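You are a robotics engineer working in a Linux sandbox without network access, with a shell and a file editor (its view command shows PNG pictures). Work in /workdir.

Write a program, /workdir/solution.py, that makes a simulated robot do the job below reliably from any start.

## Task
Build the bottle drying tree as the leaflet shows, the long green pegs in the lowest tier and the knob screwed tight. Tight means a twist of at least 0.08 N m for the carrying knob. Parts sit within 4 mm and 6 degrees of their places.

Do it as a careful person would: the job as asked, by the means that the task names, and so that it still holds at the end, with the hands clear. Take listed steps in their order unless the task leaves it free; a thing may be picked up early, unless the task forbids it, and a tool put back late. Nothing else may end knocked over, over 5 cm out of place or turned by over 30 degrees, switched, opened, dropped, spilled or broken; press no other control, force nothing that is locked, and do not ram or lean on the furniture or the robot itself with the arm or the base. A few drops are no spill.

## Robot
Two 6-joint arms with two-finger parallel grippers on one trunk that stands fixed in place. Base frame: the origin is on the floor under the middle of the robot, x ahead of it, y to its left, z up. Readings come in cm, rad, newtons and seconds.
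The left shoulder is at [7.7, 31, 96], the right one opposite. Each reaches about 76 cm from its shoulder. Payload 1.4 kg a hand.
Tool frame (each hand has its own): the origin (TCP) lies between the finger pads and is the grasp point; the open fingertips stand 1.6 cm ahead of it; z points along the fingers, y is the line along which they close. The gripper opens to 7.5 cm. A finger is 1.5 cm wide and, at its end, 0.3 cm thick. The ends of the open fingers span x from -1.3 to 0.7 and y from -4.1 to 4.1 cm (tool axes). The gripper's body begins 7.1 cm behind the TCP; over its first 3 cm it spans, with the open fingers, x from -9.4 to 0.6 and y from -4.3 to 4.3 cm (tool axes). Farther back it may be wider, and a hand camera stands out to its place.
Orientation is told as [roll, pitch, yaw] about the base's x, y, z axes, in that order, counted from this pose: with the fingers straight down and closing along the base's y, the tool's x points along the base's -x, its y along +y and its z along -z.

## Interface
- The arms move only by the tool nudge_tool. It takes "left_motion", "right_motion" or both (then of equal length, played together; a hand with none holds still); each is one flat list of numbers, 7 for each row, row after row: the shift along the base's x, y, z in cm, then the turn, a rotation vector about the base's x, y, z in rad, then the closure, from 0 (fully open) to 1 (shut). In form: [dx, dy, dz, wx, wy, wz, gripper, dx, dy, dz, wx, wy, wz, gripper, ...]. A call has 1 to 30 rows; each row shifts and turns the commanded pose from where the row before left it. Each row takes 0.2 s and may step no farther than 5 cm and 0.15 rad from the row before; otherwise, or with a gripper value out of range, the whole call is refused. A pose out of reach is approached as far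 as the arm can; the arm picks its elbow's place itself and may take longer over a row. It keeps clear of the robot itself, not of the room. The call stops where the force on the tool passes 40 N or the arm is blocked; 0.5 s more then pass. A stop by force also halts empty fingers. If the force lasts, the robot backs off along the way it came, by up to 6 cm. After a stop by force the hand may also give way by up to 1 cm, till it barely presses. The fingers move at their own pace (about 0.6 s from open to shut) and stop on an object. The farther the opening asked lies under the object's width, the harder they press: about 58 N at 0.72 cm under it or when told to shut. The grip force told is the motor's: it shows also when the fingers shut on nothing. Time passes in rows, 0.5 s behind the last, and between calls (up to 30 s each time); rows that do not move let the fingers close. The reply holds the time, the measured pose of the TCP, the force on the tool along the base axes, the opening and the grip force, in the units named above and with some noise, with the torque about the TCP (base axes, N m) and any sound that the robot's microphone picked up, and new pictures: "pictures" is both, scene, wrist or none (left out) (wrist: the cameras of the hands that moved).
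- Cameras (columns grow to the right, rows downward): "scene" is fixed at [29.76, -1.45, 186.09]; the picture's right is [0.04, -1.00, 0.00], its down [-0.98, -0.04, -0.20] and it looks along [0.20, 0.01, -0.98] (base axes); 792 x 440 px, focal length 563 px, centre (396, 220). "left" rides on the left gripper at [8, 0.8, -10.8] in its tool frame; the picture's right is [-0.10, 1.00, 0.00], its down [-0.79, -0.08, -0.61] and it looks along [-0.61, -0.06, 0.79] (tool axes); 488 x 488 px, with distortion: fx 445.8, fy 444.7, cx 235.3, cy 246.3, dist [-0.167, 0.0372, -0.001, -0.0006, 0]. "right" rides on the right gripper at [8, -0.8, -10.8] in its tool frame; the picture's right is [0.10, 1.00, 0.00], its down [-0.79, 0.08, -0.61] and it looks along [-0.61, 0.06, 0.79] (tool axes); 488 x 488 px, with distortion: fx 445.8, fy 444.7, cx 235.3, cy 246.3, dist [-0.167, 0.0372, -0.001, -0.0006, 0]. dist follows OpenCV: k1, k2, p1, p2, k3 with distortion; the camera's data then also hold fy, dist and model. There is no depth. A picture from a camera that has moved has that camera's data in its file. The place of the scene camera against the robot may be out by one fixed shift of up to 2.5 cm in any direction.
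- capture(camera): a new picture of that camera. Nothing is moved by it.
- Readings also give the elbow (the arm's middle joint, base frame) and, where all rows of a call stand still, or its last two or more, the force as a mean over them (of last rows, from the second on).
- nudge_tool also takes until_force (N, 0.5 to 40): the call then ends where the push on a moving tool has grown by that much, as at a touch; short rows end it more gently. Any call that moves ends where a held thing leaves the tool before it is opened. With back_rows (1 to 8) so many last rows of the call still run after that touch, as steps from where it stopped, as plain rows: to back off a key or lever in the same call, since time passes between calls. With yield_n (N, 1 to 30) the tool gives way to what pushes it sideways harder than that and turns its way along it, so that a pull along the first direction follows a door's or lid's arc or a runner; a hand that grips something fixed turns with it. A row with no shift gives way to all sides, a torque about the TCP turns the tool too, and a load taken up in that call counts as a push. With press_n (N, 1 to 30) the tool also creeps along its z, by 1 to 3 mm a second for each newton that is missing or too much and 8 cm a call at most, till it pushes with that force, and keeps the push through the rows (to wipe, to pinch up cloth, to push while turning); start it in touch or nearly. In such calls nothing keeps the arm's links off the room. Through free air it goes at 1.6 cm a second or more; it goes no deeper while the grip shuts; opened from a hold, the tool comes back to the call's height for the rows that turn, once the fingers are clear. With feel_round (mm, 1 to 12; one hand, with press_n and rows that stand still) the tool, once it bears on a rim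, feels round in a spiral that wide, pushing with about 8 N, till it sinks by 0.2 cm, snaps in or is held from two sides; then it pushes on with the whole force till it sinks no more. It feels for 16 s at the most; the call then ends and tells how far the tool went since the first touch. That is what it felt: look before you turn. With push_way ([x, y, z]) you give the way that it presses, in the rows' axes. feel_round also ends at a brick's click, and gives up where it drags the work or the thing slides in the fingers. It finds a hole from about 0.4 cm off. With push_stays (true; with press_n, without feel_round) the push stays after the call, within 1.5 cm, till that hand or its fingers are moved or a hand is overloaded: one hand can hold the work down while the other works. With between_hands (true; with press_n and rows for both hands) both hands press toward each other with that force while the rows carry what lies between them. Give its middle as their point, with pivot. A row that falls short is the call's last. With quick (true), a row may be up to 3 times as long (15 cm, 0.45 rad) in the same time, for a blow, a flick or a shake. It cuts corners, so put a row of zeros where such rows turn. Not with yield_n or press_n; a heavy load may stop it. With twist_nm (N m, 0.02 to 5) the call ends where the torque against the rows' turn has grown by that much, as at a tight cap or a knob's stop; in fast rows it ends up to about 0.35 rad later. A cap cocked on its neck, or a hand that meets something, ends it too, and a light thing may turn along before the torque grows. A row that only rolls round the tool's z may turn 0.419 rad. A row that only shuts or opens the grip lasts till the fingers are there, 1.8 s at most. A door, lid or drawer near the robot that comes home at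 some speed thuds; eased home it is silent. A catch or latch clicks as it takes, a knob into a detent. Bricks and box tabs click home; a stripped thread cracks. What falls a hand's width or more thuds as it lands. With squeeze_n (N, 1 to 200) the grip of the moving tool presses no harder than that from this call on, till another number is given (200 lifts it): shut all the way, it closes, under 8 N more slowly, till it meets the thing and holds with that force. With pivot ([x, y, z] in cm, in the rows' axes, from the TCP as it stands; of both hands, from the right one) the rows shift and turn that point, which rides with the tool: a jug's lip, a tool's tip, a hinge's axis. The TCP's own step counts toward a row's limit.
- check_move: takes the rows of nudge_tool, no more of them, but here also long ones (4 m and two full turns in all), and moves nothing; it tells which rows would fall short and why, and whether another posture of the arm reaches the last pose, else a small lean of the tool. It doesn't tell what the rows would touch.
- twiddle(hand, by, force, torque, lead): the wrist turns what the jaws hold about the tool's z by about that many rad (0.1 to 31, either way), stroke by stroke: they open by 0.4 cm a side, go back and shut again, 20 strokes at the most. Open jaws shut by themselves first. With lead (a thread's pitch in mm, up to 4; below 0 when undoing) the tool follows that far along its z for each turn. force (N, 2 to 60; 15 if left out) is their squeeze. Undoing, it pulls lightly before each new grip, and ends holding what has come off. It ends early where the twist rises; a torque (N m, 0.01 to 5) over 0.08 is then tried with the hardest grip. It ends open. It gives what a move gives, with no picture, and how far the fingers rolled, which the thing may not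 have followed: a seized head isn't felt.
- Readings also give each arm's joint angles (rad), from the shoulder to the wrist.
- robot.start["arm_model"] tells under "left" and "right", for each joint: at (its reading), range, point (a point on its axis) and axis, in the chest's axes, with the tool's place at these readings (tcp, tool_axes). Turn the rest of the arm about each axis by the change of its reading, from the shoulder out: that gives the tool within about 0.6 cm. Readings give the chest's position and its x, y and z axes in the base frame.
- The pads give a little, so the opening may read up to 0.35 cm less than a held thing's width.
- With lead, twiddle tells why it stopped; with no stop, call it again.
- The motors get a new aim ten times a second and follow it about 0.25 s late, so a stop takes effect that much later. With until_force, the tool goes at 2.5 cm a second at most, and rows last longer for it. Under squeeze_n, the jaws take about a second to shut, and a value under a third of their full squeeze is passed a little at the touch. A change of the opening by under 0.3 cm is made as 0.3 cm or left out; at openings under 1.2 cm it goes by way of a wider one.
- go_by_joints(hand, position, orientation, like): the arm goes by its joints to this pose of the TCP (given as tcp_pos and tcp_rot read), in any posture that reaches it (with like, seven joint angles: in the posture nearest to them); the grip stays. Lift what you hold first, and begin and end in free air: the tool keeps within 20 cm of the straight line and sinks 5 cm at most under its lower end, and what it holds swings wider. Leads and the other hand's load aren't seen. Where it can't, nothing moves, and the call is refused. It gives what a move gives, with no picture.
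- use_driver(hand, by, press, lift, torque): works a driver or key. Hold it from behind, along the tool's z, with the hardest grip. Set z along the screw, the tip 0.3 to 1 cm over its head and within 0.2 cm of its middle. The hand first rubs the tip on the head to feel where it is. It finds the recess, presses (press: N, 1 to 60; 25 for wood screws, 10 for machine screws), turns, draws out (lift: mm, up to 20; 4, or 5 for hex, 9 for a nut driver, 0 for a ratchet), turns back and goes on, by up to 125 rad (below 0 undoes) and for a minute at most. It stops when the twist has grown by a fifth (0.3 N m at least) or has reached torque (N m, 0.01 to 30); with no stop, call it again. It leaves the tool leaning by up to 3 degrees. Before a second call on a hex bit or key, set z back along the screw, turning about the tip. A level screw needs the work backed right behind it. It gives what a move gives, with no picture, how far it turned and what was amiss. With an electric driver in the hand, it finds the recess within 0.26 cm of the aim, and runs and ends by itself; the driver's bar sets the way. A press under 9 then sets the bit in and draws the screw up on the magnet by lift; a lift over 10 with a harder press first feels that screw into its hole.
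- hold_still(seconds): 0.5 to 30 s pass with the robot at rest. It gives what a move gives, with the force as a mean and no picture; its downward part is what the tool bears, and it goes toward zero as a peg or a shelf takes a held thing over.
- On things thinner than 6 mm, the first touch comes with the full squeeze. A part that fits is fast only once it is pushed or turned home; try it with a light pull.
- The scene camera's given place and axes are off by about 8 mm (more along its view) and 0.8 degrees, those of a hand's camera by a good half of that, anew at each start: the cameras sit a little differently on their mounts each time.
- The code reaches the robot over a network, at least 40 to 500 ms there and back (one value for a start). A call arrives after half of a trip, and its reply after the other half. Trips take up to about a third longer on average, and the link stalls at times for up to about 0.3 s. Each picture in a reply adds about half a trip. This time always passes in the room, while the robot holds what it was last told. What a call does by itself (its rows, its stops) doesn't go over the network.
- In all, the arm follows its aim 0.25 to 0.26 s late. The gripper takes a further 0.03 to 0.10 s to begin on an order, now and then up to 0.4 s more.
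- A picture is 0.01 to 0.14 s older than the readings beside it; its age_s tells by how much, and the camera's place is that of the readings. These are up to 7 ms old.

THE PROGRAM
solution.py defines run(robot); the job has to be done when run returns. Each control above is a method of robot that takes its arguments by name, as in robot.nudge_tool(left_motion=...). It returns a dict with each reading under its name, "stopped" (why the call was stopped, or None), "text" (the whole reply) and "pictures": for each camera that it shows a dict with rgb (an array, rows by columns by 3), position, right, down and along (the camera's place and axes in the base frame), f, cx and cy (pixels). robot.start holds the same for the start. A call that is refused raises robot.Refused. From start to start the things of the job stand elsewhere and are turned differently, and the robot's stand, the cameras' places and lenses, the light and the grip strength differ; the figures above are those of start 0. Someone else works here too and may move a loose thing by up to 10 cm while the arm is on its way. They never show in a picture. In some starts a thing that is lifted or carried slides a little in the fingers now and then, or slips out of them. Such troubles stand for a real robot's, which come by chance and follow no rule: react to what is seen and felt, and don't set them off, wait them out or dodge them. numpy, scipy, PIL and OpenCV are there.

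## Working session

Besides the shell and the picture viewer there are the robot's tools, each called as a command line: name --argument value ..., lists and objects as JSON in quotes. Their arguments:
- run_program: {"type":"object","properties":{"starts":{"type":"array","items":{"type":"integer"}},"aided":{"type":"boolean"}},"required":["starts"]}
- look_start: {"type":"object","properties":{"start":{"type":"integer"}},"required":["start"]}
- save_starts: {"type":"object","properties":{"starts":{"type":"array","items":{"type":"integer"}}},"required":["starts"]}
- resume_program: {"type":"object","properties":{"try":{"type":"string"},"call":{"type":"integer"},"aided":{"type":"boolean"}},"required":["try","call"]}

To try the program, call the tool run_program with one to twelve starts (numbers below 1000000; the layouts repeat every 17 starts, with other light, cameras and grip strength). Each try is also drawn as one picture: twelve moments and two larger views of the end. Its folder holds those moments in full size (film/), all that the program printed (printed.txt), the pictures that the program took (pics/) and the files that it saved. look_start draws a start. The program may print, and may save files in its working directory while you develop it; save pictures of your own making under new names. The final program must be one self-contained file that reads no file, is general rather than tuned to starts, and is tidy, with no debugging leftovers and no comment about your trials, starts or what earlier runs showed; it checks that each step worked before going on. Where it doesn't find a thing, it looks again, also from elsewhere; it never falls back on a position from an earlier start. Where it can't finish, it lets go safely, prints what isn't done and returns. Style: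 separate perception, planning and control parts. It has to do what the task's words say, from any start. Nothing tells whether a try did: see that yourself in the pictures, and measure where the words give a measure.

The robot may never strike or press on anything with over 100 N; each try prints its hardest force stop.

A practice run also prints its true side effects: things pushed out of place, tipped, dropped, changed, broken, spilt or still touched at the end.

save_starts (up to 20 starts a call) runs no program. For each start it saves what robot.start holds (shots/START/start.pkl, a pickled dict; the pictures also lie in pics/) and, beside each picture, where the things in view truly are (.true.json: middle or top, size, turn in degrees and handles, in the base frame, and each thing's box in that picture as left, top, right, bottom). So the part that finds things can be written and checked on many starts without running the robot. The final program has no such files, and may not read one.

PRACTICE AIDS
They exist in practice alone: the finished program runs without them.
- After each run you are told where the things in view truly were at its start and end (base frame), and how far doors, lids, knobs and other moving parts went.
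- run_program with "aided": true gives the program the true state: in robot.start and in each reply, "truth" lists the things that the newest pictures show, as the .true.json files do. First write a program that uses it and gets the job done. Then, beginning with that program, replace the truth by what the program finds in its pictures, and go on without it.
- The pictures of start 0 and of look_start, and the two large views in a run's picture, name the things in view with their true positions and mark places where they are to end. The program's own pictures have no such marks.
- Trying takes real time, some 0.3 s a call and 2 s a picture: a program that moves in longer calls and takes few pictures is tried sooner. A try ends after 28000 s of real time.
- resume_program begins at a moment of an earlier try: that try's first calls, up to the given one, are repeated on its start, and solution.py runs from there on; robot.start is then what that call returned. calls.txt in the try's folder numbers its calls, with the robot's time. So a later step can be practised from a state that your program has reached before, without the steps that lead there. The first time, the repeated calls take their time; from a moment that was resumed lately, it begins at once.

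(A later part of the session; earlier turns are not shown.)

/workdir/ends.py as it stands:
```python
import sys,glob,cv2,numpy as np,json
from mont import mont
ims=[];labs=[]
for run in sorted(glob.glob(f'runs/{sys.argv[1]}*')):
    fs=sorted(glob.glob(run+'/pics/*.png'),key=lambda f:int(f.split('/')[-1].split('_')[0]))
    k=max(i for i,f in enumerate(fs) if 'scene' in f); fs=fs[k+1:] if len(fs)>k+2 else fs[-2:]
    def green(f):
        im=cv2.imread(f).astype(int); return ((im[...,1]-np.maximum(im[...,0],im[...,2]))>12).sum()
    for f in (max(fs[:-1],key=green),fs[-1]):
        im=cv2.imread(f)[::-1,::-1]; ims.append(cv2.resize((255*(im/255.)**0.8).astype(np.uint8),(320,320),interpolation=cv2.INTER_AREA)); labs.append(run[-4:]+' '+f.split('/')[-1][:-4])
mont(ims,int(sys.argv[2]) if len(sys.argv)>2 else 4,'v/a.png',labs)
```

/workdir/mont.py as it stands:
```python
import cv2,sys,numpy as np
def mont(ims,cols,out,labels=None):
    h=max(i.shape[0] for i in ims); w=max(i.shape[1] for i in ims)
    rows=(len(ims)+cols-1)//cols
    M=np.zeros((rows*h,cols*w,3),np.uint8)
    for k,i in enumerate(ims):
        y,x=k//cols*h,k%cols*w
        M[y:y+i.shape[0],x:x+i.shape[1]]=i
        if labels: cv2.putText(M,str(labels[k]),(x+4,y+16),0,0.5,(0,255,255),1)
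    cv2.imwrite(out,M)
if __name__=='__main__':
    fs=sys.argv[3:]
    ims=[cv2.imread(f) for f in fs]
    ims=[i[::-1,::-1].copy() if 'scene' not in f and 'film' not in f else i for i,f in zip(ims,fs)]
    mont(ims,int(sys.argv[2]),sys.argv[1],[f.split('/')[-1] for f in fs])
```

View /workdir/v/s0.png

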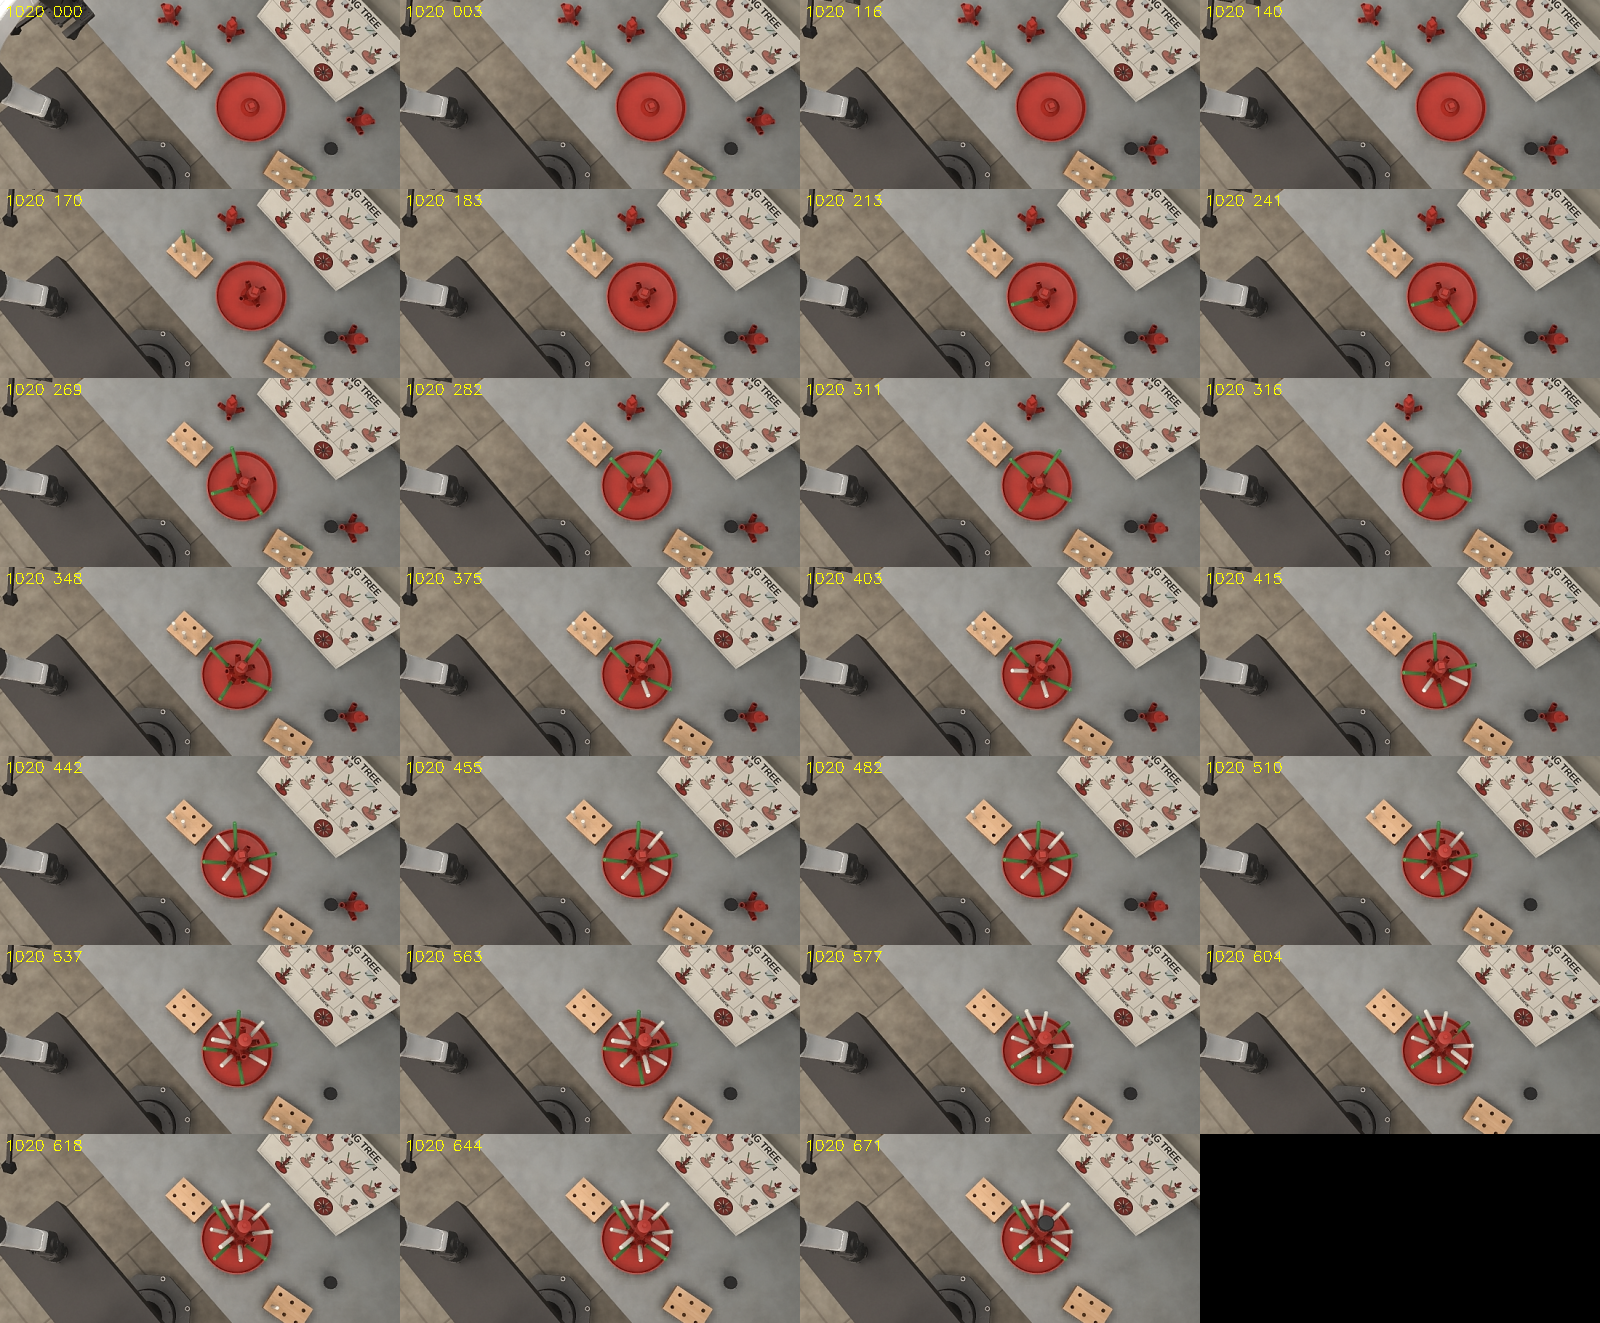

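View /workdir/v/s1.png

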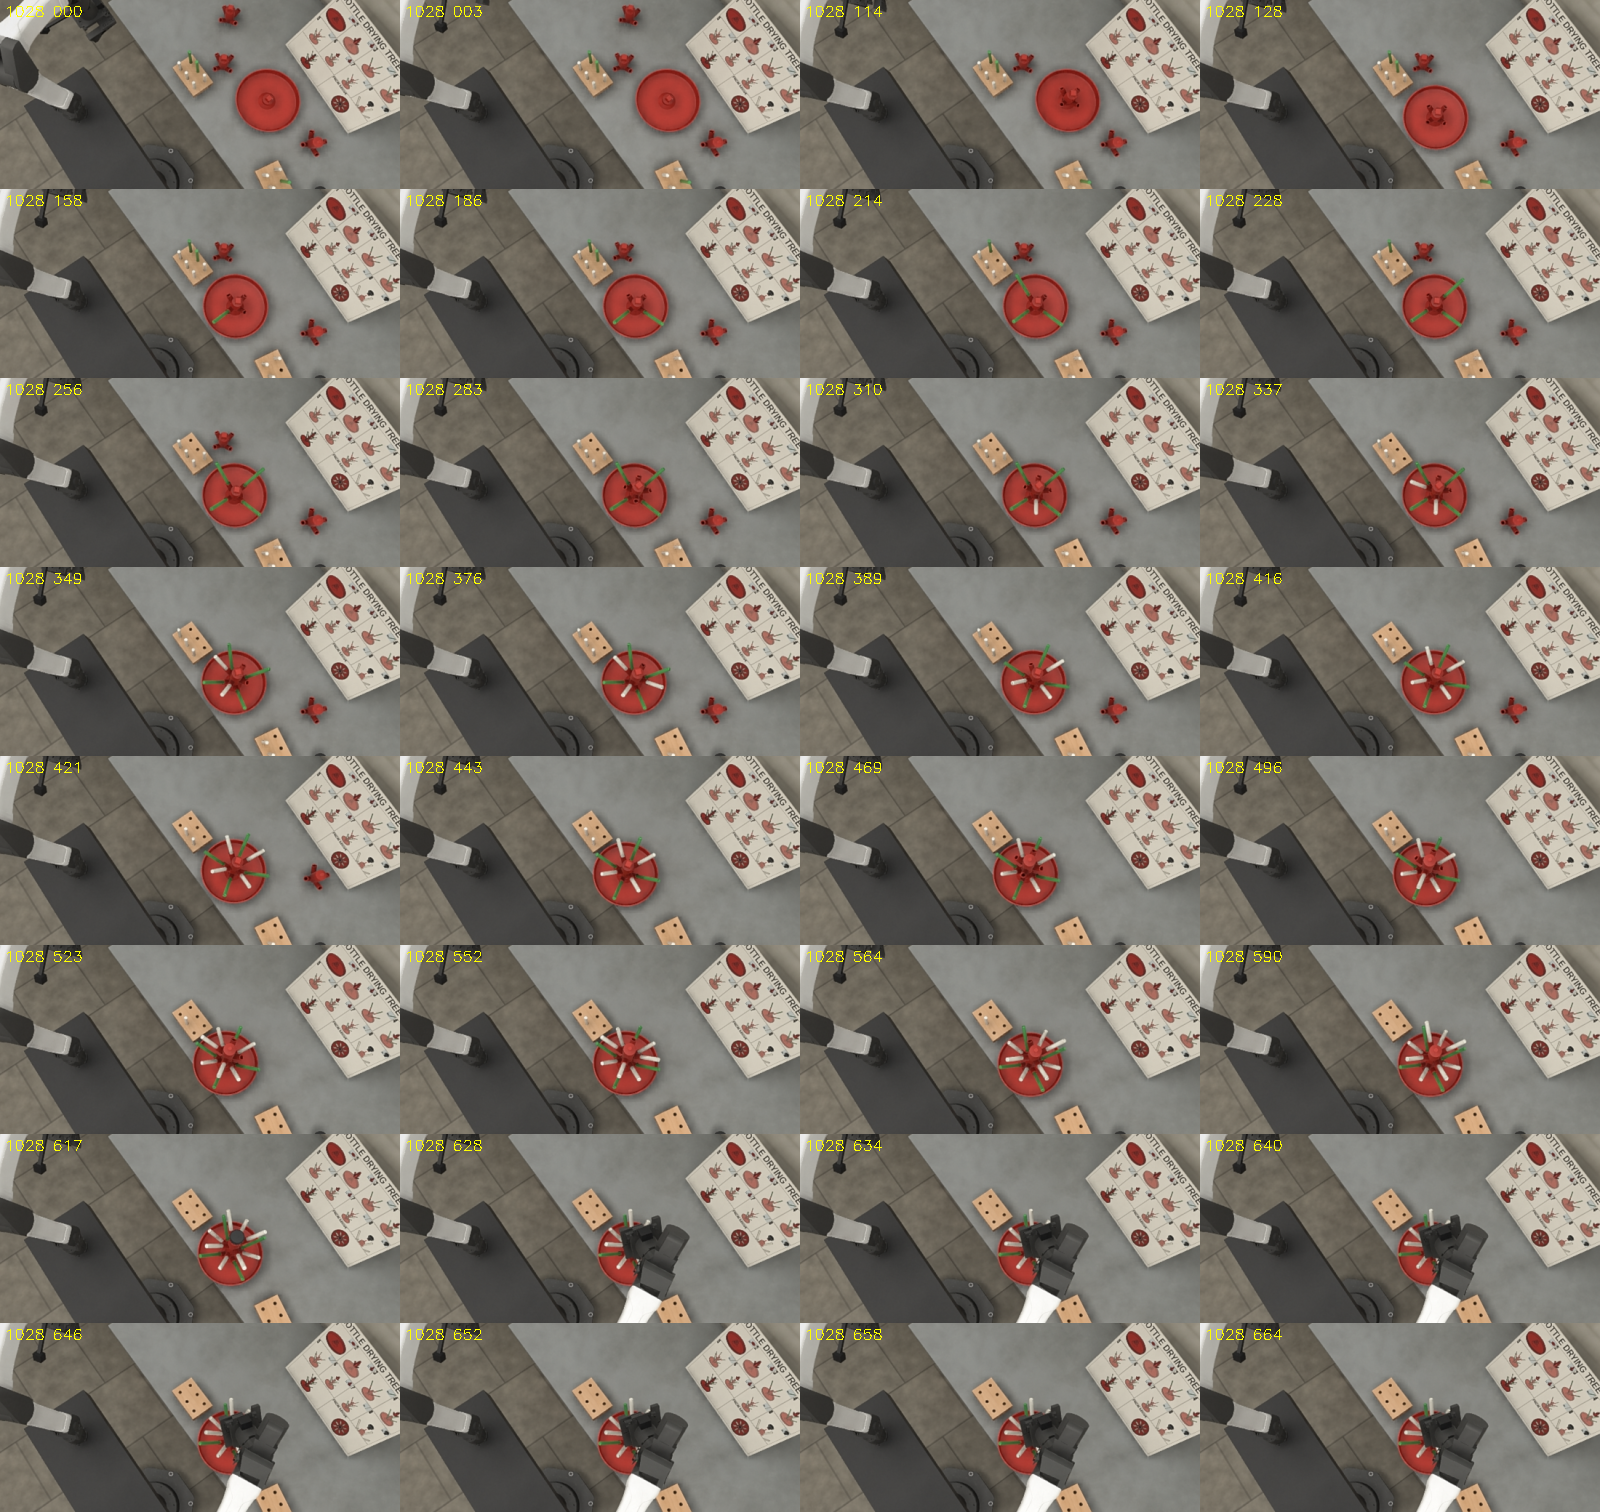

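View /workdir/v/s2.png

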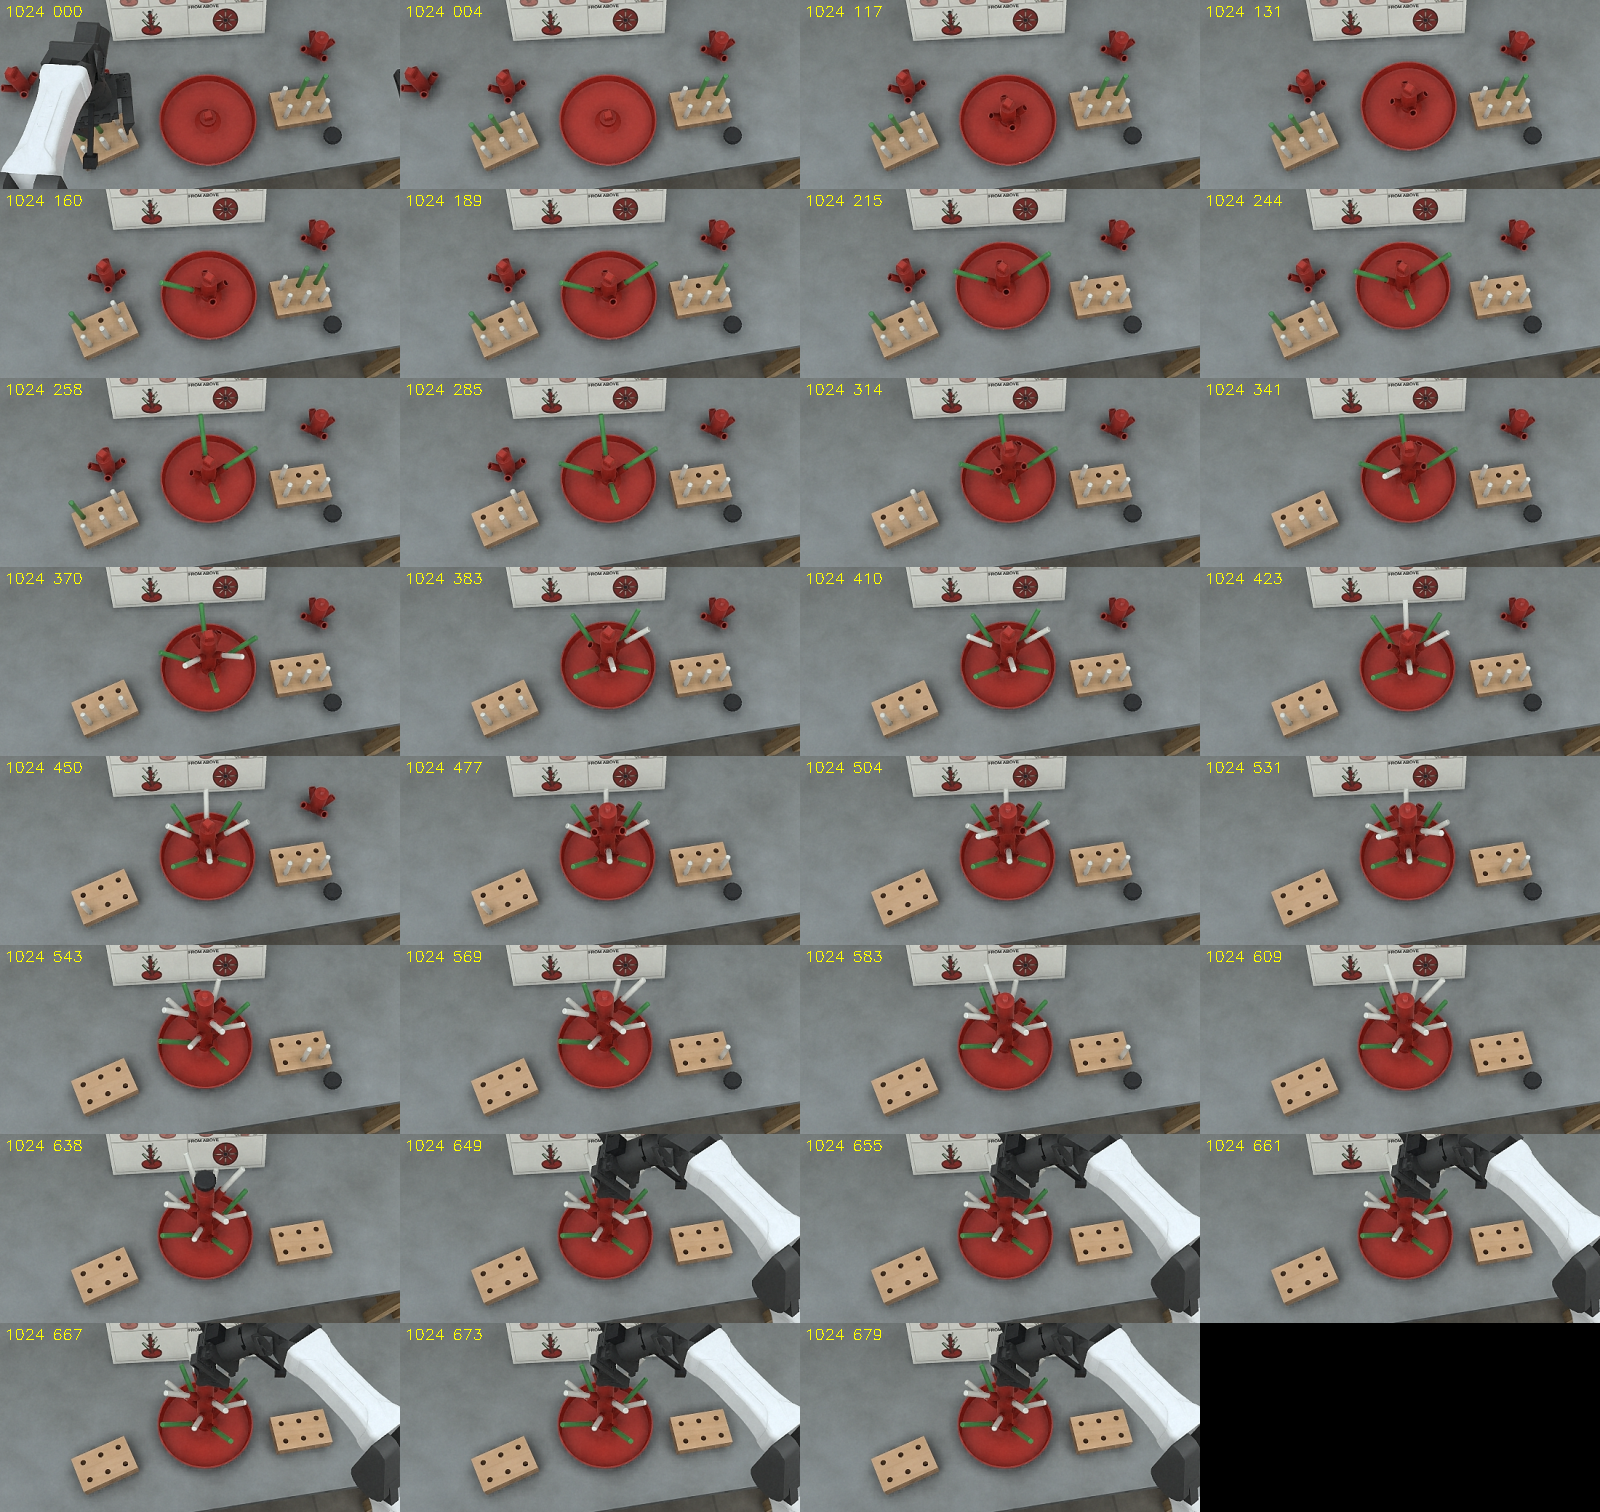

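View /workdir/v/s3.png

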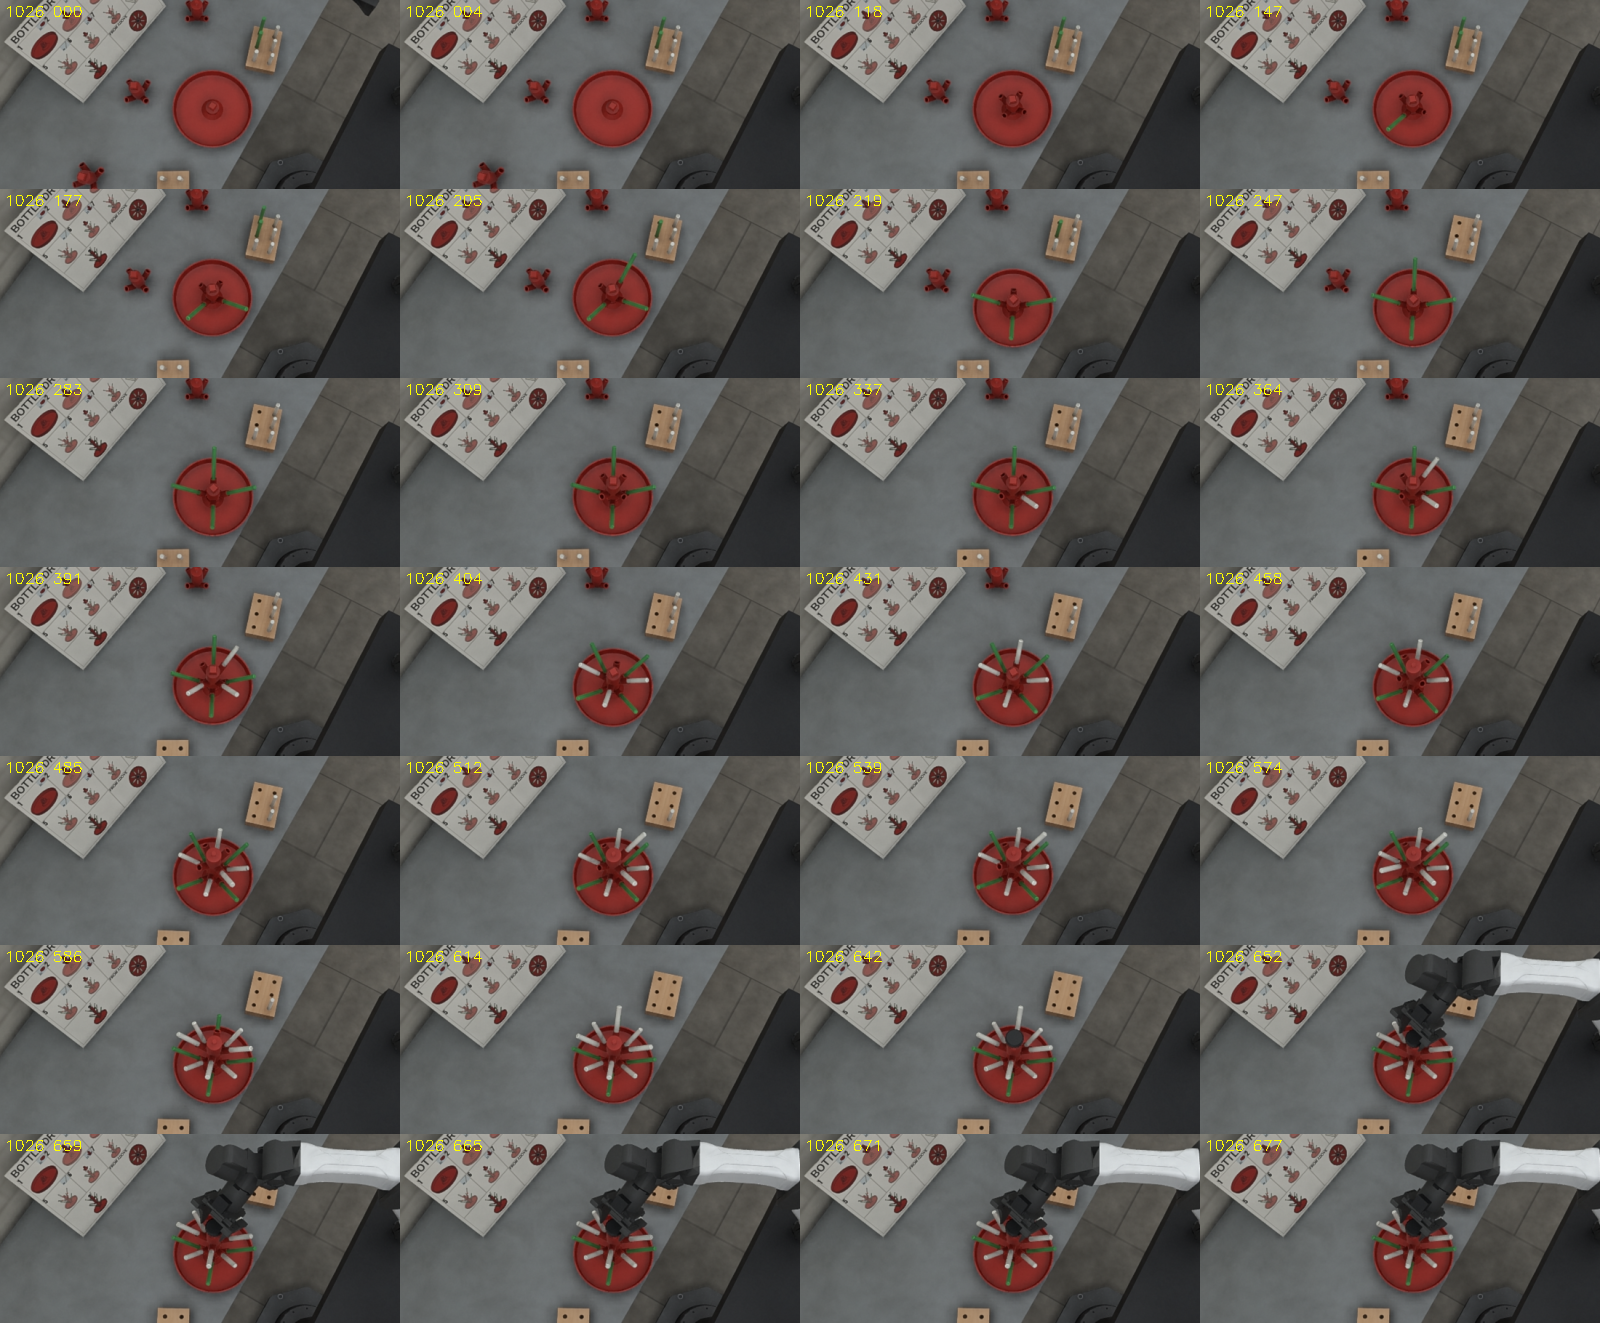

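run_program --starts '[1030,1031,1032,1033,1034,1035,1036]'

```text
start 1030: the program ran to its end; ended at 1929 s after 753 calls; force stops 0; side effects: none; picture: runs/039_start1030/film.png
truly, at the start (base frame, cm): drip dish middle [51.8, -8.6, 76.7], turned -90.0 degrees; tree tier middle [70.5, 11.9, 78.7], turned -5.0 degrees; long bottle peg middle [47.2, -37.7, 81.3], turned -128.0 degrees; long bottle peg middle [50.0, -34.1, 81.3], turned -128.0 degrees; long bottle peg middle [53.8, 26.5, 81.3], turned -65.0 degrees; long bottle peg middle [55.7, 22.3, 81.3], turned -65.0 degrees; tree tier middle [73.3, 29.5, 78.7], turned -104.0 degrees; short bottle peg middle [43.4, -34.7, 79.5], turned -128.0 degrees; short bottle peg middle [46.3, -31.1, 79.5], turned -128.0 degrees; short bottle peg middle [49.1, -27.5, 79.5], turned -128.0 degrees; short bottle peg middle [52.9, -30.4, 79.5], turned -128.0 degrees; top tier middle [68.2, -31.6, 78.4], turned 160.0 degrees; short bottle peg middle [53.2, 16.1, 79.5], turned -65.0 degrees; short bottle peg middle [51.3, 20.3, 79.5], turned -65.0 degrees; short bottle peg middle [49.4, 24.5, 79.5], turned -65.0 degrees; short bottle peg middle [57.6, 18.1, 79.5], turned -65.0 degrees
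truly, at the end (base frame, cm): drip dish middle [51.4, -1.9, 76.7], turned 13.0 degrees; tree tier middle [51.4, -1.9, 89.7], turned 55.0 degrees; long bottle peg middle [58.3, -0.5, 84.1], turned -27.0 degrees; long bottle peg middle [52.9, -8.7, 84.1], turned 18.0 degrees; long bottle peg middle [50.1, 5.0, 84.1], turned -30.0 degrees; long bottle peg middle [44.5, -3.2, 84.1], turned 77.0 degrees; tree tier middle [51.4, -1.9, 82.2], turned -78.0 degrees; short bottle peg middle [52.4, -7.6, 97.8], turned -121.0 degrees; short bottle peg middle [45.7, -2.7, 97.8], turned -127.0 degrees; short bottle peg middle [56.3, -5.2, 90.3], turned -118.0 degrees; short bottle peg middle [48.1, -6.7, 90.3], turned -59.0 degrees; top tier middle [51.4, -1.9, 96.9], turned -171.0 degrees; short bottle peg middle [54.8, 2.9, 90.3], turned -41.0 degrees; short bottle peg middle [50.6, 3.9, 97.8], turned -62.0 degrees; short bottle peg middle [57.2, -0.9, 97.8], turned -132.0 degrees; short bottle peg middle [46.6, 1.5, 90.3], turned -93.0 degrees
The knob has been turned home with a twist of 0.28 N m.
The tree is built and the knob is tight.

start 1031: the program ran to its end; ended at 2030 s after 727 calls; force stops 0; side effects: none; picture: runs/039_start1031/film.png
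truly, at the start (base frame, cm): drip dish middle [48.7, 2.4, 76.7], turned 1.0 degrees; tree tier middle [67.5, 23.6, 78.7], turned -88.0 degrees; long bottle peg middle [53.6, -33.5, 81.3], turned -97.0 degrees; long bottle peg middle [54.2, -28.9, 81.3], turned -97.0 degrees; long bottle peg middle [44.7, 32.3, 81.3], turned -89.0 degrees; long bottle peg middle [44.8, 27.7, 81.3], turned -89.0 degrees; tree tier middle [56.1, 39.8, 78.7], turned 18.0 degrees; short bottle peg middle [48.9, -32.9, 79.5], turned -97.0 degrees; short bottle peg middle [49.4, -28.3, 79.5], turned -97.0 degrees; short bottle peg middle [50.0, -23.7, 79.5], turned -97.0 degrees; short bottle peg middle [54.7, -24.3, 79.5], turned -97.0 degrees; top tier middle [61.2, -45.8, 78.4], turned -9.0 degrees; short bottle peg middle [40.2, 23.0, 79.5], turned -89.0 degrees; short bottle peg middle [40.0, 27.6, 79.5], turned -89.0 degrees; short bottle peg middle [39.9, 32.2, 79.5], turned -89.0 degrees; short bottle peg middle [45.0, 23.1, 79.5], turned -89.0 degrees
truly, at the end (base frame, cm): drip dish middle [48.0, 0.9, 76.7], turned 125.0 degrees; tree tier middle [48.0, 0.9, 89.7], turned 77.0 degrees; long bottle peg middle [44.2, 6.7, 84.1], turned 85.0 degrees; long bottle peg middle [53.8, 4.8, 84.1], turned -35.0 degrees; long bottle peg middle [52.0, -4.9, 84.1], turned -45.0 degrees; long bottle peg middle [42.2, -3.0, 84.1], turned 102.0 degrees; tree tier middle [48.0, 0.9, 82.2], turned 124.0 degrees; short bottle peg middle [43.0, -2.1, 97.8], turned -156.0 degrees; short bottle peg middle [45.0, 5.9, 97.8], turned 102.0 degrees; short bottle peg middle [42.3, 2.1, 90.3], turned 81.0 degrees; short bottle peg middle [49.3, 6.6, 90.3], turned 84.0 degrees; top tier middle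 [48.0, 0.9, 96.9], turned -59.0 degrees; short bottle peg middle [46.7, -4.8, 90.3], turned 146.0 degrees; short bottle peg middle [53.1, 3.9, 97.8], turned 145.0 degrees; short bottle peg middle [51.1, -4.1, 97.8], turned 114.0 degrees; short bottle peg middle [53.7, -0.5, 90.3], turned 36.0 degrees
The knob has been turned home with a twist of 0.24 N m.
The tree is built and the knob is tight.

start 1032: the program ran to its end; ended at 2104 s after 764 calls; force stops 0; side effects: none; picture: runs/039_start1032/film.png
truly, at the start (base frame, cm): drip dish middle [58.7, -3.2, 76.7], turned -109.0 degrees; tree tier middle [64.8, 22.5, 78.7], turned -27.0 degrees; long bottle peg middle [46.8, -33.5, 81.3], turned -62.0 degrees; long bottle peg middle [44.6, -29.4, 81.3], turned -62.0 degrees; long bottle peg middle [47.9, 27.9, 81.3], turned -66.0 degrees; long bottle peg middle [49.8, 23.7, 81.3], turned -66.0 degrees; tree tier middle [64.6, 44.5, 78.7], turned -27.0 degrees; short bottle peg middle [42.5, -35.7, 79.5], turned -62.0 degrees; short bottle peg middle [40.4, -31.6, 79.5], turned -62.0 degrees; short bottle peg middle [38.3, -27.6, 79.5], turned -62.0 degrees; short bottle peg middle [42.5, -25.3, 79.5], turned -62.0 degrees; top tier middle [60.5, -27.2, 78.4], turned 116.0 degrees; short bottle peg middle [47.3, 17.6, 79.5], turned -66.0 degrees; short bottle peg middle [45.4, 21.8, 79.5], turned -66.0 degrees; short bottle peg middle [43.5, 26.0, 79.5], turned -66.0 degrees; short bottle peg middle [51.6, 19.5, 79.5], turned -66.0 degrees
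truly, at the end (base frame, cm): drip dish middle [50.0, 1.4, 76.7], turned 26.0 degrees; tree tier middle [50.0, 1.4, 89.7], turned 158.0 degrees; long bottle peg middle [56.5, 4.2, 84.1], turned 110.0 degrees; long bottle peg middle [47.1, 7.7, 84.1], turned 126.0 degrees; long bottle peg middle [43.6, -1.5, 84.1], turned 69.0 degrees; long bottle peg middle [53.0, -5.0, 84.1], turned 46.0 degrees; tree tier middle [50.0, 1.4, 82.2], turned 24.0 degrees; short bottle peg middle [44.6, 3.6, 90.3], turned -137.0 degrees; short bottle peg middle [47.9, 6.8, 97.8], turned -145.0 degrees; short bottle peg middle [44.6, -0.8, 97.8], turned -135.0 degrees; short bottle peg middle [52.3, 6.8, 90.3], turned 112.0 degrees; top tier middle [50.1, 1.4, 96.9], turned 22.0 degrees; short bottle peg middle [47.8, -4.0, 90.3], turned 151.0 degrees; short bottle peg middle [55.5, 3.6, 97.8], turned 157.0 degrees; short bottle peg middle [52.2, -4.0, 97.8], turned 155.0 degrees; short bottle peg middle [55.5, -0.8, 90.3], turned 58.0 degrees
The knob has been turned home with a twist of 0.30 N m.
The tree is built and the knob is tight.

start 1033: the program ran to its end; ended at 1782 s after 776 calls; force stops 0; side effects: none; picture: runs/039_start1033/film.png
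truly, at the start (base frame, cm): drip dish middle [59.4, 4.9, 76.7], turned 90.0 degrees; tree tier middle [65.8, 27.7, 78.7], turned -99.0 degrees; long bottle peg middle [45.7, -23.0, 81.3], turned -81.0 degrees; long bottle peg middle [44.9, -18.4, 81.3], turned -81.0 degrees; long bottle peg middle [54.1, 33.2, 81.3], turned -110.0 degrees; long bottle peg middle [52.6, 28.9, 81.3], turned -110.0 degrees; tree tier middle [56.2, 52.4, 78.7], turned -39.0 degrees; short bottle peg middle [40.9, -23.8, 79.5], turned -81.0 degrees; short bottle peg middle [40.2, -19.2, 79.5], turned -81.0 degrees; short bottle peg middle [39.5, -14.7, 79.5], turned -81.0 degrees; short bottle peg middle [44.2, -13.9, 79.5], turned -81.0 degrees; top tier middle [58.2, -18.9, 78.4], turned 159.0 degrees; short bottle peg middle [46.5, 26.2, 79.5], turned -110.0 degrees; short bottle peg middle [48.0, 30.5, 79.5], turned -110.0 degrees; short bottle peg middle [49.6, 34.9, 79.5], turned -110.0 degrees; short bottle peg middle [51.0, 24.6, 79.5], turned -110.0 degrees
truly, at the end (base frame, cm): drip dish middle [50.5, 3.8, 76.7], turned -48.0 degrees; tree tier middle [50.5, 3.8, 89.7], turned 174.0 degrees; long bottle peg middle [45.2, -0.7, 84.1], turned -146.0 degrees; long bottle peg middle [46.0, 9.2, 84.1], turned 73.0 degrees; long bottle peg middle [55.8, 8.4, 84.1], turned -7.0 degrees; long bottle peg middle [55.2, -1.5, 84.1], turned 108.0 degrees; tree tier middle [50.5, 3.8, 82.2], turned 131.0 degrees; short bottle peg middle [55.1, 7.5, 97.8], turned 157.0 degrees; short bottle peg middle [45.9, 0.2, 97.8], turned -153.0 degrees; short bottle peg middle [46.9, 8.4, 97.8], turned 67.0 degrees; short bottle peg middle [44.7, 4.4, 90.3], turned -137.0 degrees; top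 tier middle [50.5, 3.8, 96.9], turned -51.0 degrees; short bottle peg middle [54.2, -0.7, 97.8], turned 45.0 degrees; short bottle peg middle [50.0, -2.0, 90.3], turned 19.0 degrees; short bottle peg middle [56.3, 3.3, 90.3], turned 106.0 degrees; short bottle peg middle [51.1, 9.6, 90.3], turned 170.0 degrees
The knob has been turned home with a twist of 0.26 N m.
The tree is built and the knob is tight.

start 1034: the program ran to its end; ended at 1811 s after 765 calls; force stops 0; side effects: none; picture: runs/039_start1034/film.png
truly, at the start (base frame, cm): drip dish middle [61.5, 7.0, 76.7], turned -90.0 degrees; tree tier middle [72.7, 28.6, 78.7], turned 76.0 degrees; long bottle peg middle [47.3, -24.7, 81.3], turned -97.0 degrees; long bottle peg middle [47.9, -20.1, 81.3], turned -97.0 degrees; long bottle peg middle [53.7, 33.8, 81.3], turned -94.0 degrees; long bottle peg middle [53.4, 29.2, 81.3], turned -94.0 degrees; tree tier middle [61.7, 47.4, 78.7], turned -139.0 degrees; short bottle peg middle [42.6, -24.1, 79.5], turned -97.0 degrees; short bottle peg middle [43.2, -19.5, 79.5], turned -97.0 degrees; short bottle peg middle [43.8, -14.9, 79.5], turned -97.0 degrees; short bottle peg middle [48.5, -15.6, 79.5], turned -97.0 degrees; top tier middle [67.8, -12.6, 78.4], turned 83.0 degrees; short bottle peg middle [48.3, 24.9, 79.5], turned -94.0 degrees; short bottle peg middle [48.6, 29.5, 79.5], turned -94.0 degrees; short bottle peg middle [48.9, 34.1, 79.5], turned -94.0 degrees; short bottle peg middle [53.1, 24.6, 79.5], turned -94.0 degrees
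truly, at the end (base frame, cm): drip dish middle [48.7, 3.5, 76.7], turned -138.0 degrees; tree tier middle [48.7, 3.5, 89.7], turned -96.0 degrees; long bottle peg middle [44.2, 8.9, 84.1], turned -61.0 degrees; long bottle peg middle [43.4, -1.1, 84.1], turned 155.0 degrees; long bottle peg middle [54.0, 8.1, 84.1], turned 172.0 degrees; long bottle peg middle [53.3, -1.8, 84.1], turned 137.0 degrees; tree tier middle [48.7, 3.5, 82.2], turned 130.0 degrees; short bottle peg middle [49.4, 9.3, 90.3], turned -154.0 degrees; short bottle peg middle [45.2, 8.2, 97.8], turned -146.0 degrees; short bottle peg middle [44.1, -0.1, 97.8], turned 169.0 degrees; short bottle peg middle [42.9, 4.2, 90.3], turned 135.0 degrees; top tier middle [48.7, 3.5, 96.9], turned -52.0 degrees; short bottle peg middle [53.4, 7.1, 97.8], turned 156.0 degrees; short bottle peg middle [52.3, -1.1, 97.8], turned 139.0 degrees; short bottle peg middle [48.2, -2.3, 90.3], turned 18.0 degrees; short bottle peg middle [54.6, 2.9, 90.3], turned 94.0 degrees
The knob has been turned home with a twist of 0.30 N m.
The tree is built and the knob is tight.

start 1035: the program ran to its end; ended at 1864 s after 754 calls; force stops 0; side effects: none; picture: runs/039_start1035/film.png
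truly, at the start (base frame, cm): drip dish middle [60.6, 0.4, 76.7], turned -89.0 degrees; tree tier middle [59.5, 22.0, 78.7], turned -64.0 degrees; long bottle peg middle [42.1, -19.1, 81.3], turned -96.0 degrees; long bottle peg middle [42.6, -14.5, 81.3], turned -96.0 degrees; long bottle peg middle [43.4, 34.3, 81.3], turned -75.0 degrees; long bottle peg middle [44.5, 29.8, 81.3], turned -75.0 degrees; tree tier middle [61.0, 40.1, 78.7], turned 37.0 degrees; short bottle peg middle [37.3, -18.6, 79.5], turned -96.0 degrees; short bottle peg middle [37.8, -14.0, 79.5], turned -96.0 degrees; short bottle peg middle [38.3, -9.4, 79.5], turned -96.0 degrees; short bottle peg middle [43.0, -9.9, 79.5], turned -96.0 degrees; top tier middle [64.7, -21.2, 78.4], turned 26.0 degrees; short bottle peg middle [41.0, 24.1, 79.5], turned -75.0 degrees; short bottle peg middle [39.9, 28.6, 79.5], turned -75.0 degrees; short bottle peg middle [38.7, 33.0, 79.5], turned -75.0 degrees; short bottle peg middle [45.7, 25.4, 79.5], turned -75.0 degrees
truly, at the end (base frame, cm): drip dish middle [53.8, 5.5, 76.7], turned 115.0 degrees; tree tier middle [53.8, 5.4, 89.7], turned -113.0 degrees; long bottle peg middle [47.4, 2.6, 84.1], turned -179.0 degrees; long bottle peg middle [50.9, 11.9, 84.1], turned 48.0 degrees; long bottle peg middle [56.6, -1.0, 84.1], turned 132.0 degrees; long bottle peg middle [60.3, 8.2, 84.1], turned 110.0 degrees; tree tier middle [53.8, 5.5, 82.2], turned -156.0 degrees; short bottle peg middle [48.4, 3.4, 97.8], turned 165.0 degrees; short bottle peg middle [51.7, 10.9, 97.8], turned 45.0 degrees; short bottle peg middle [59.3, 7.5, 97.8], turned 60.0 degrees; short bottle peg middle [48.4, 7.7, 90.3], turned -145.0 degrees; top tier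 middle [53.8, 5.4, 96.9], turned -160.0 degrees; short bottle peg middle [59.2, 3.1, 90.3], turned -134.0 degrees; short bottle peg middle [51.5, 0.1, 90.3], turned 136.0 degrees; short bottle peg middle [55.9, 0.0, 97.8], turned 45.0 degrees; short bottle peg middle [56.1, 10.9, 90.3], turned -178.0 degrees
The knob has been turned home with a twist of 0.23 N m.
The tree is built and the knob is tight.

start 1036: the program ran to its end; ended at 1772 s after 750 calls; force stops 0; side effects: none; picture: runs/039_start1036/film.png
truly, at the start (base frame, cm): drip dish middle [53.1, 8.2, 76.7], turned 22.0 degrees; tree tier middle [76.9, 27.7, 78.7], turned -99.0 degrees; long bottle peg middle [51.8, -29.0, 81.3], turned -98.0 degrees; long bottle peg middle [52.4, -24.5, 81.3], turned -98.0 degrees; long bottle peg middle [44.5, 40.2, 81.3], turned -89.0 degrees; long bottle peg middle [44.6, 35.6, 81.3], turned -89.0 degrees; tree tier middle [58.1, 43.8, 78.7], turned 71.0 degrees; short bottle peg middle [47.0, -28.4, 79.5], turned -98.0 degrees; short bottle peg middle [47.7, -23.8, 79.5], turned -98.0 degrees; short bottle peg middle [48.3, -19.3, 79.5], turned -98.0 degrees; short bottle peg middle [53.1, -19.9, 79.5], turned -98.0 degrees; top tier middle [62.9, -25.4, 78.4], turned -7.0 degrees; short bottle peg middle [39.9, 30.9, 79.5], turned -89.0 degrees; short bottle peg middle [39.8, 35.5, 79.5], turned -89.0 degrees; short bottle peg middle [39.7, 40.1, 79.5], turned -89.0 degrees; short bottle peg middle [44.7, 31.0, 79.5], turned -89.0 degrees
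truly, at the end (base frame, cm): drip dish middle [49.3, 0.2, 76.7], turned 71.0 degrees; tree tier middle [49.3, 0.2, 89.7], turned -157.0 degrees; long bottle peg middle [55.8, -2.3, 84.1], turned -56.0 degrees; long bottle peg middle [46.9, -6.4, 84.1], turned -34.0 degrees; long bottle peg middle [42.7, 2.7, 84.1], turned -104.0 degrees; long bottle peg middle [51.7, 6.8, 84.1], turned -99.0 degrees; tree tier middle [49.3, 0.2, 82.2], turned 69.0 degrees; short bottle peg middle [47.0, -5.1, 97.8], turned -132.0 degrees; short bottle peg middle [43.9, 2.6, 97.8], turned -160.0 degrees; short bottle peg middle [51.6, -5.2, 90.3], turned -151.0 degrees; short bottle peg middle [43.9, -2.1, 90.3], turned -46.0 degrees; top tier middle [49.3, 0.2, 96.9], turned -24.0 degrees; short bottle peg middle [54.6, -2.1, 97.8], turned 174.0 degrees; short bottle peg middle [51.6, 5.6, 97.8], turned 143.0 degrees; short bottle peg middle [54.7, 2.5, 90.3], turned 145.0 degrees; short bottle peg middle [47.0, 5.6, 90.3], turned -107.0 degrees
The knob has been turned home with a twist of 0.25 N m.
The tree is built and the knob is tight.
```

```bash
cd /workdir && python3 ends.py 039 && cmp solution.py runs/039_start1036/solution.py && cmp solution.py runs/038_start1020/solution.py && echo "same file in both runs"; grep -h "twist of" runs/03[89]_*/printed.txt | grep -oE "0\.[0-9]+" | sort | sed -n '1p;$p'; grep -c Setback runs/03[89]_*/printed.txt | grep -v ":0"
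```

```text
same file in both runs
0.18
0.30
runs/038_start1020/printed.txt:1
runs/038_start1024/printed.txt:1
runs/038_start1026/printed.txt:2
runs/038_start1028/printed.txt:2
```

View /workdir/v/a.png

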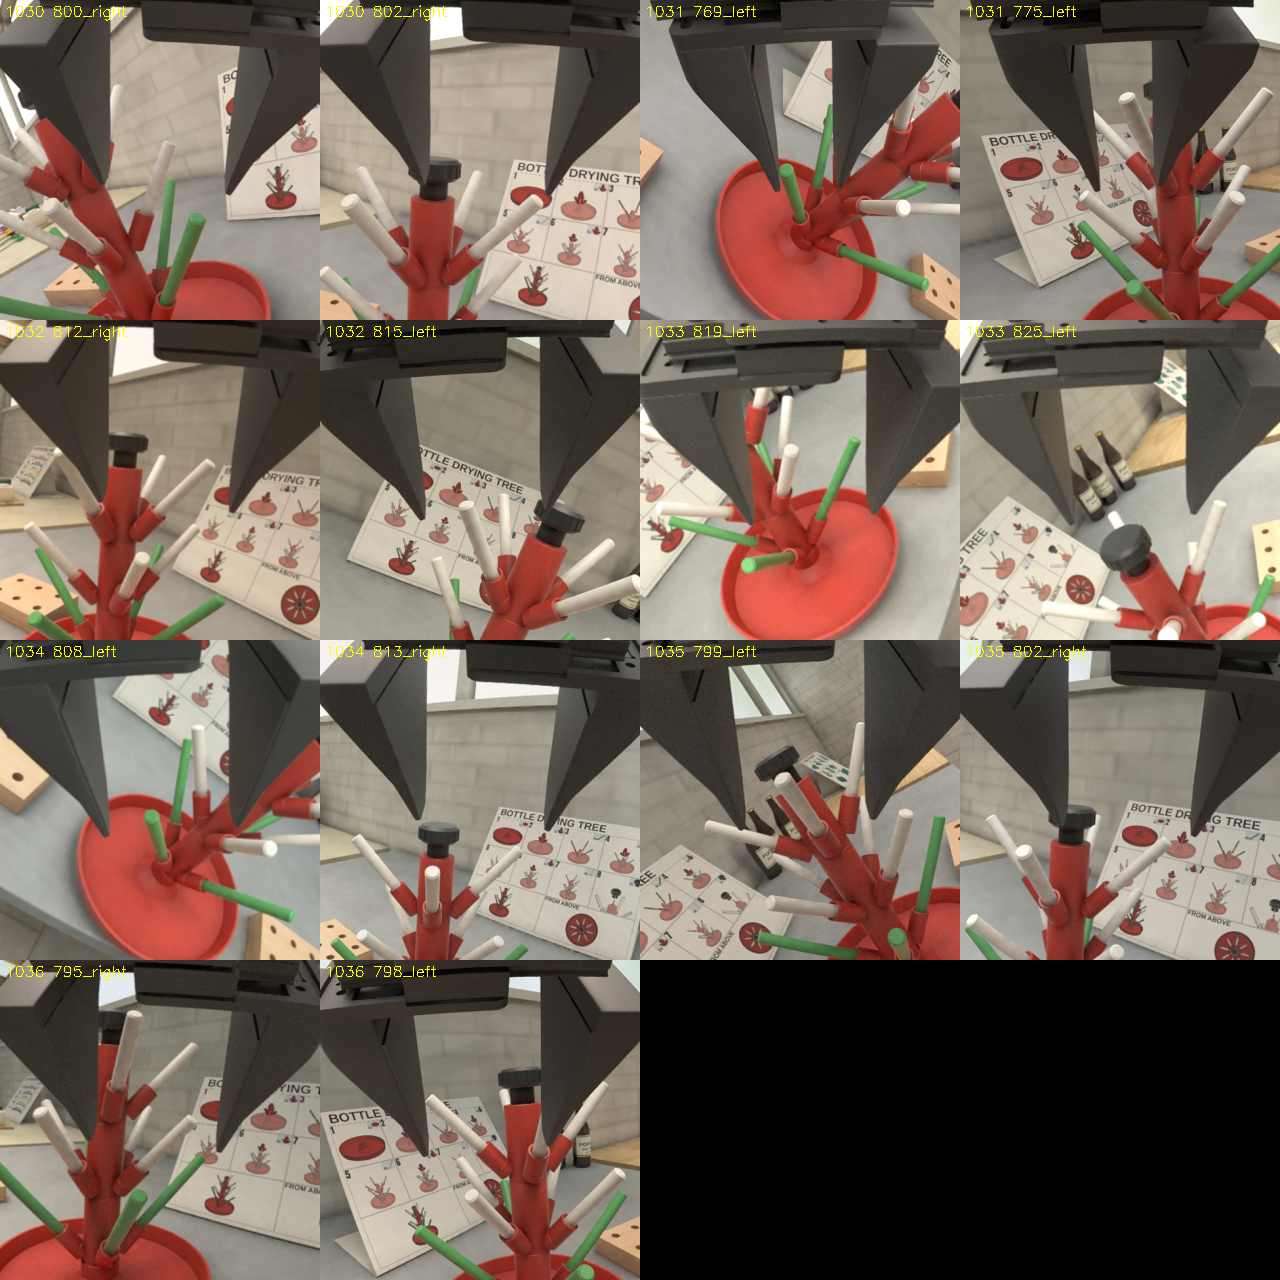

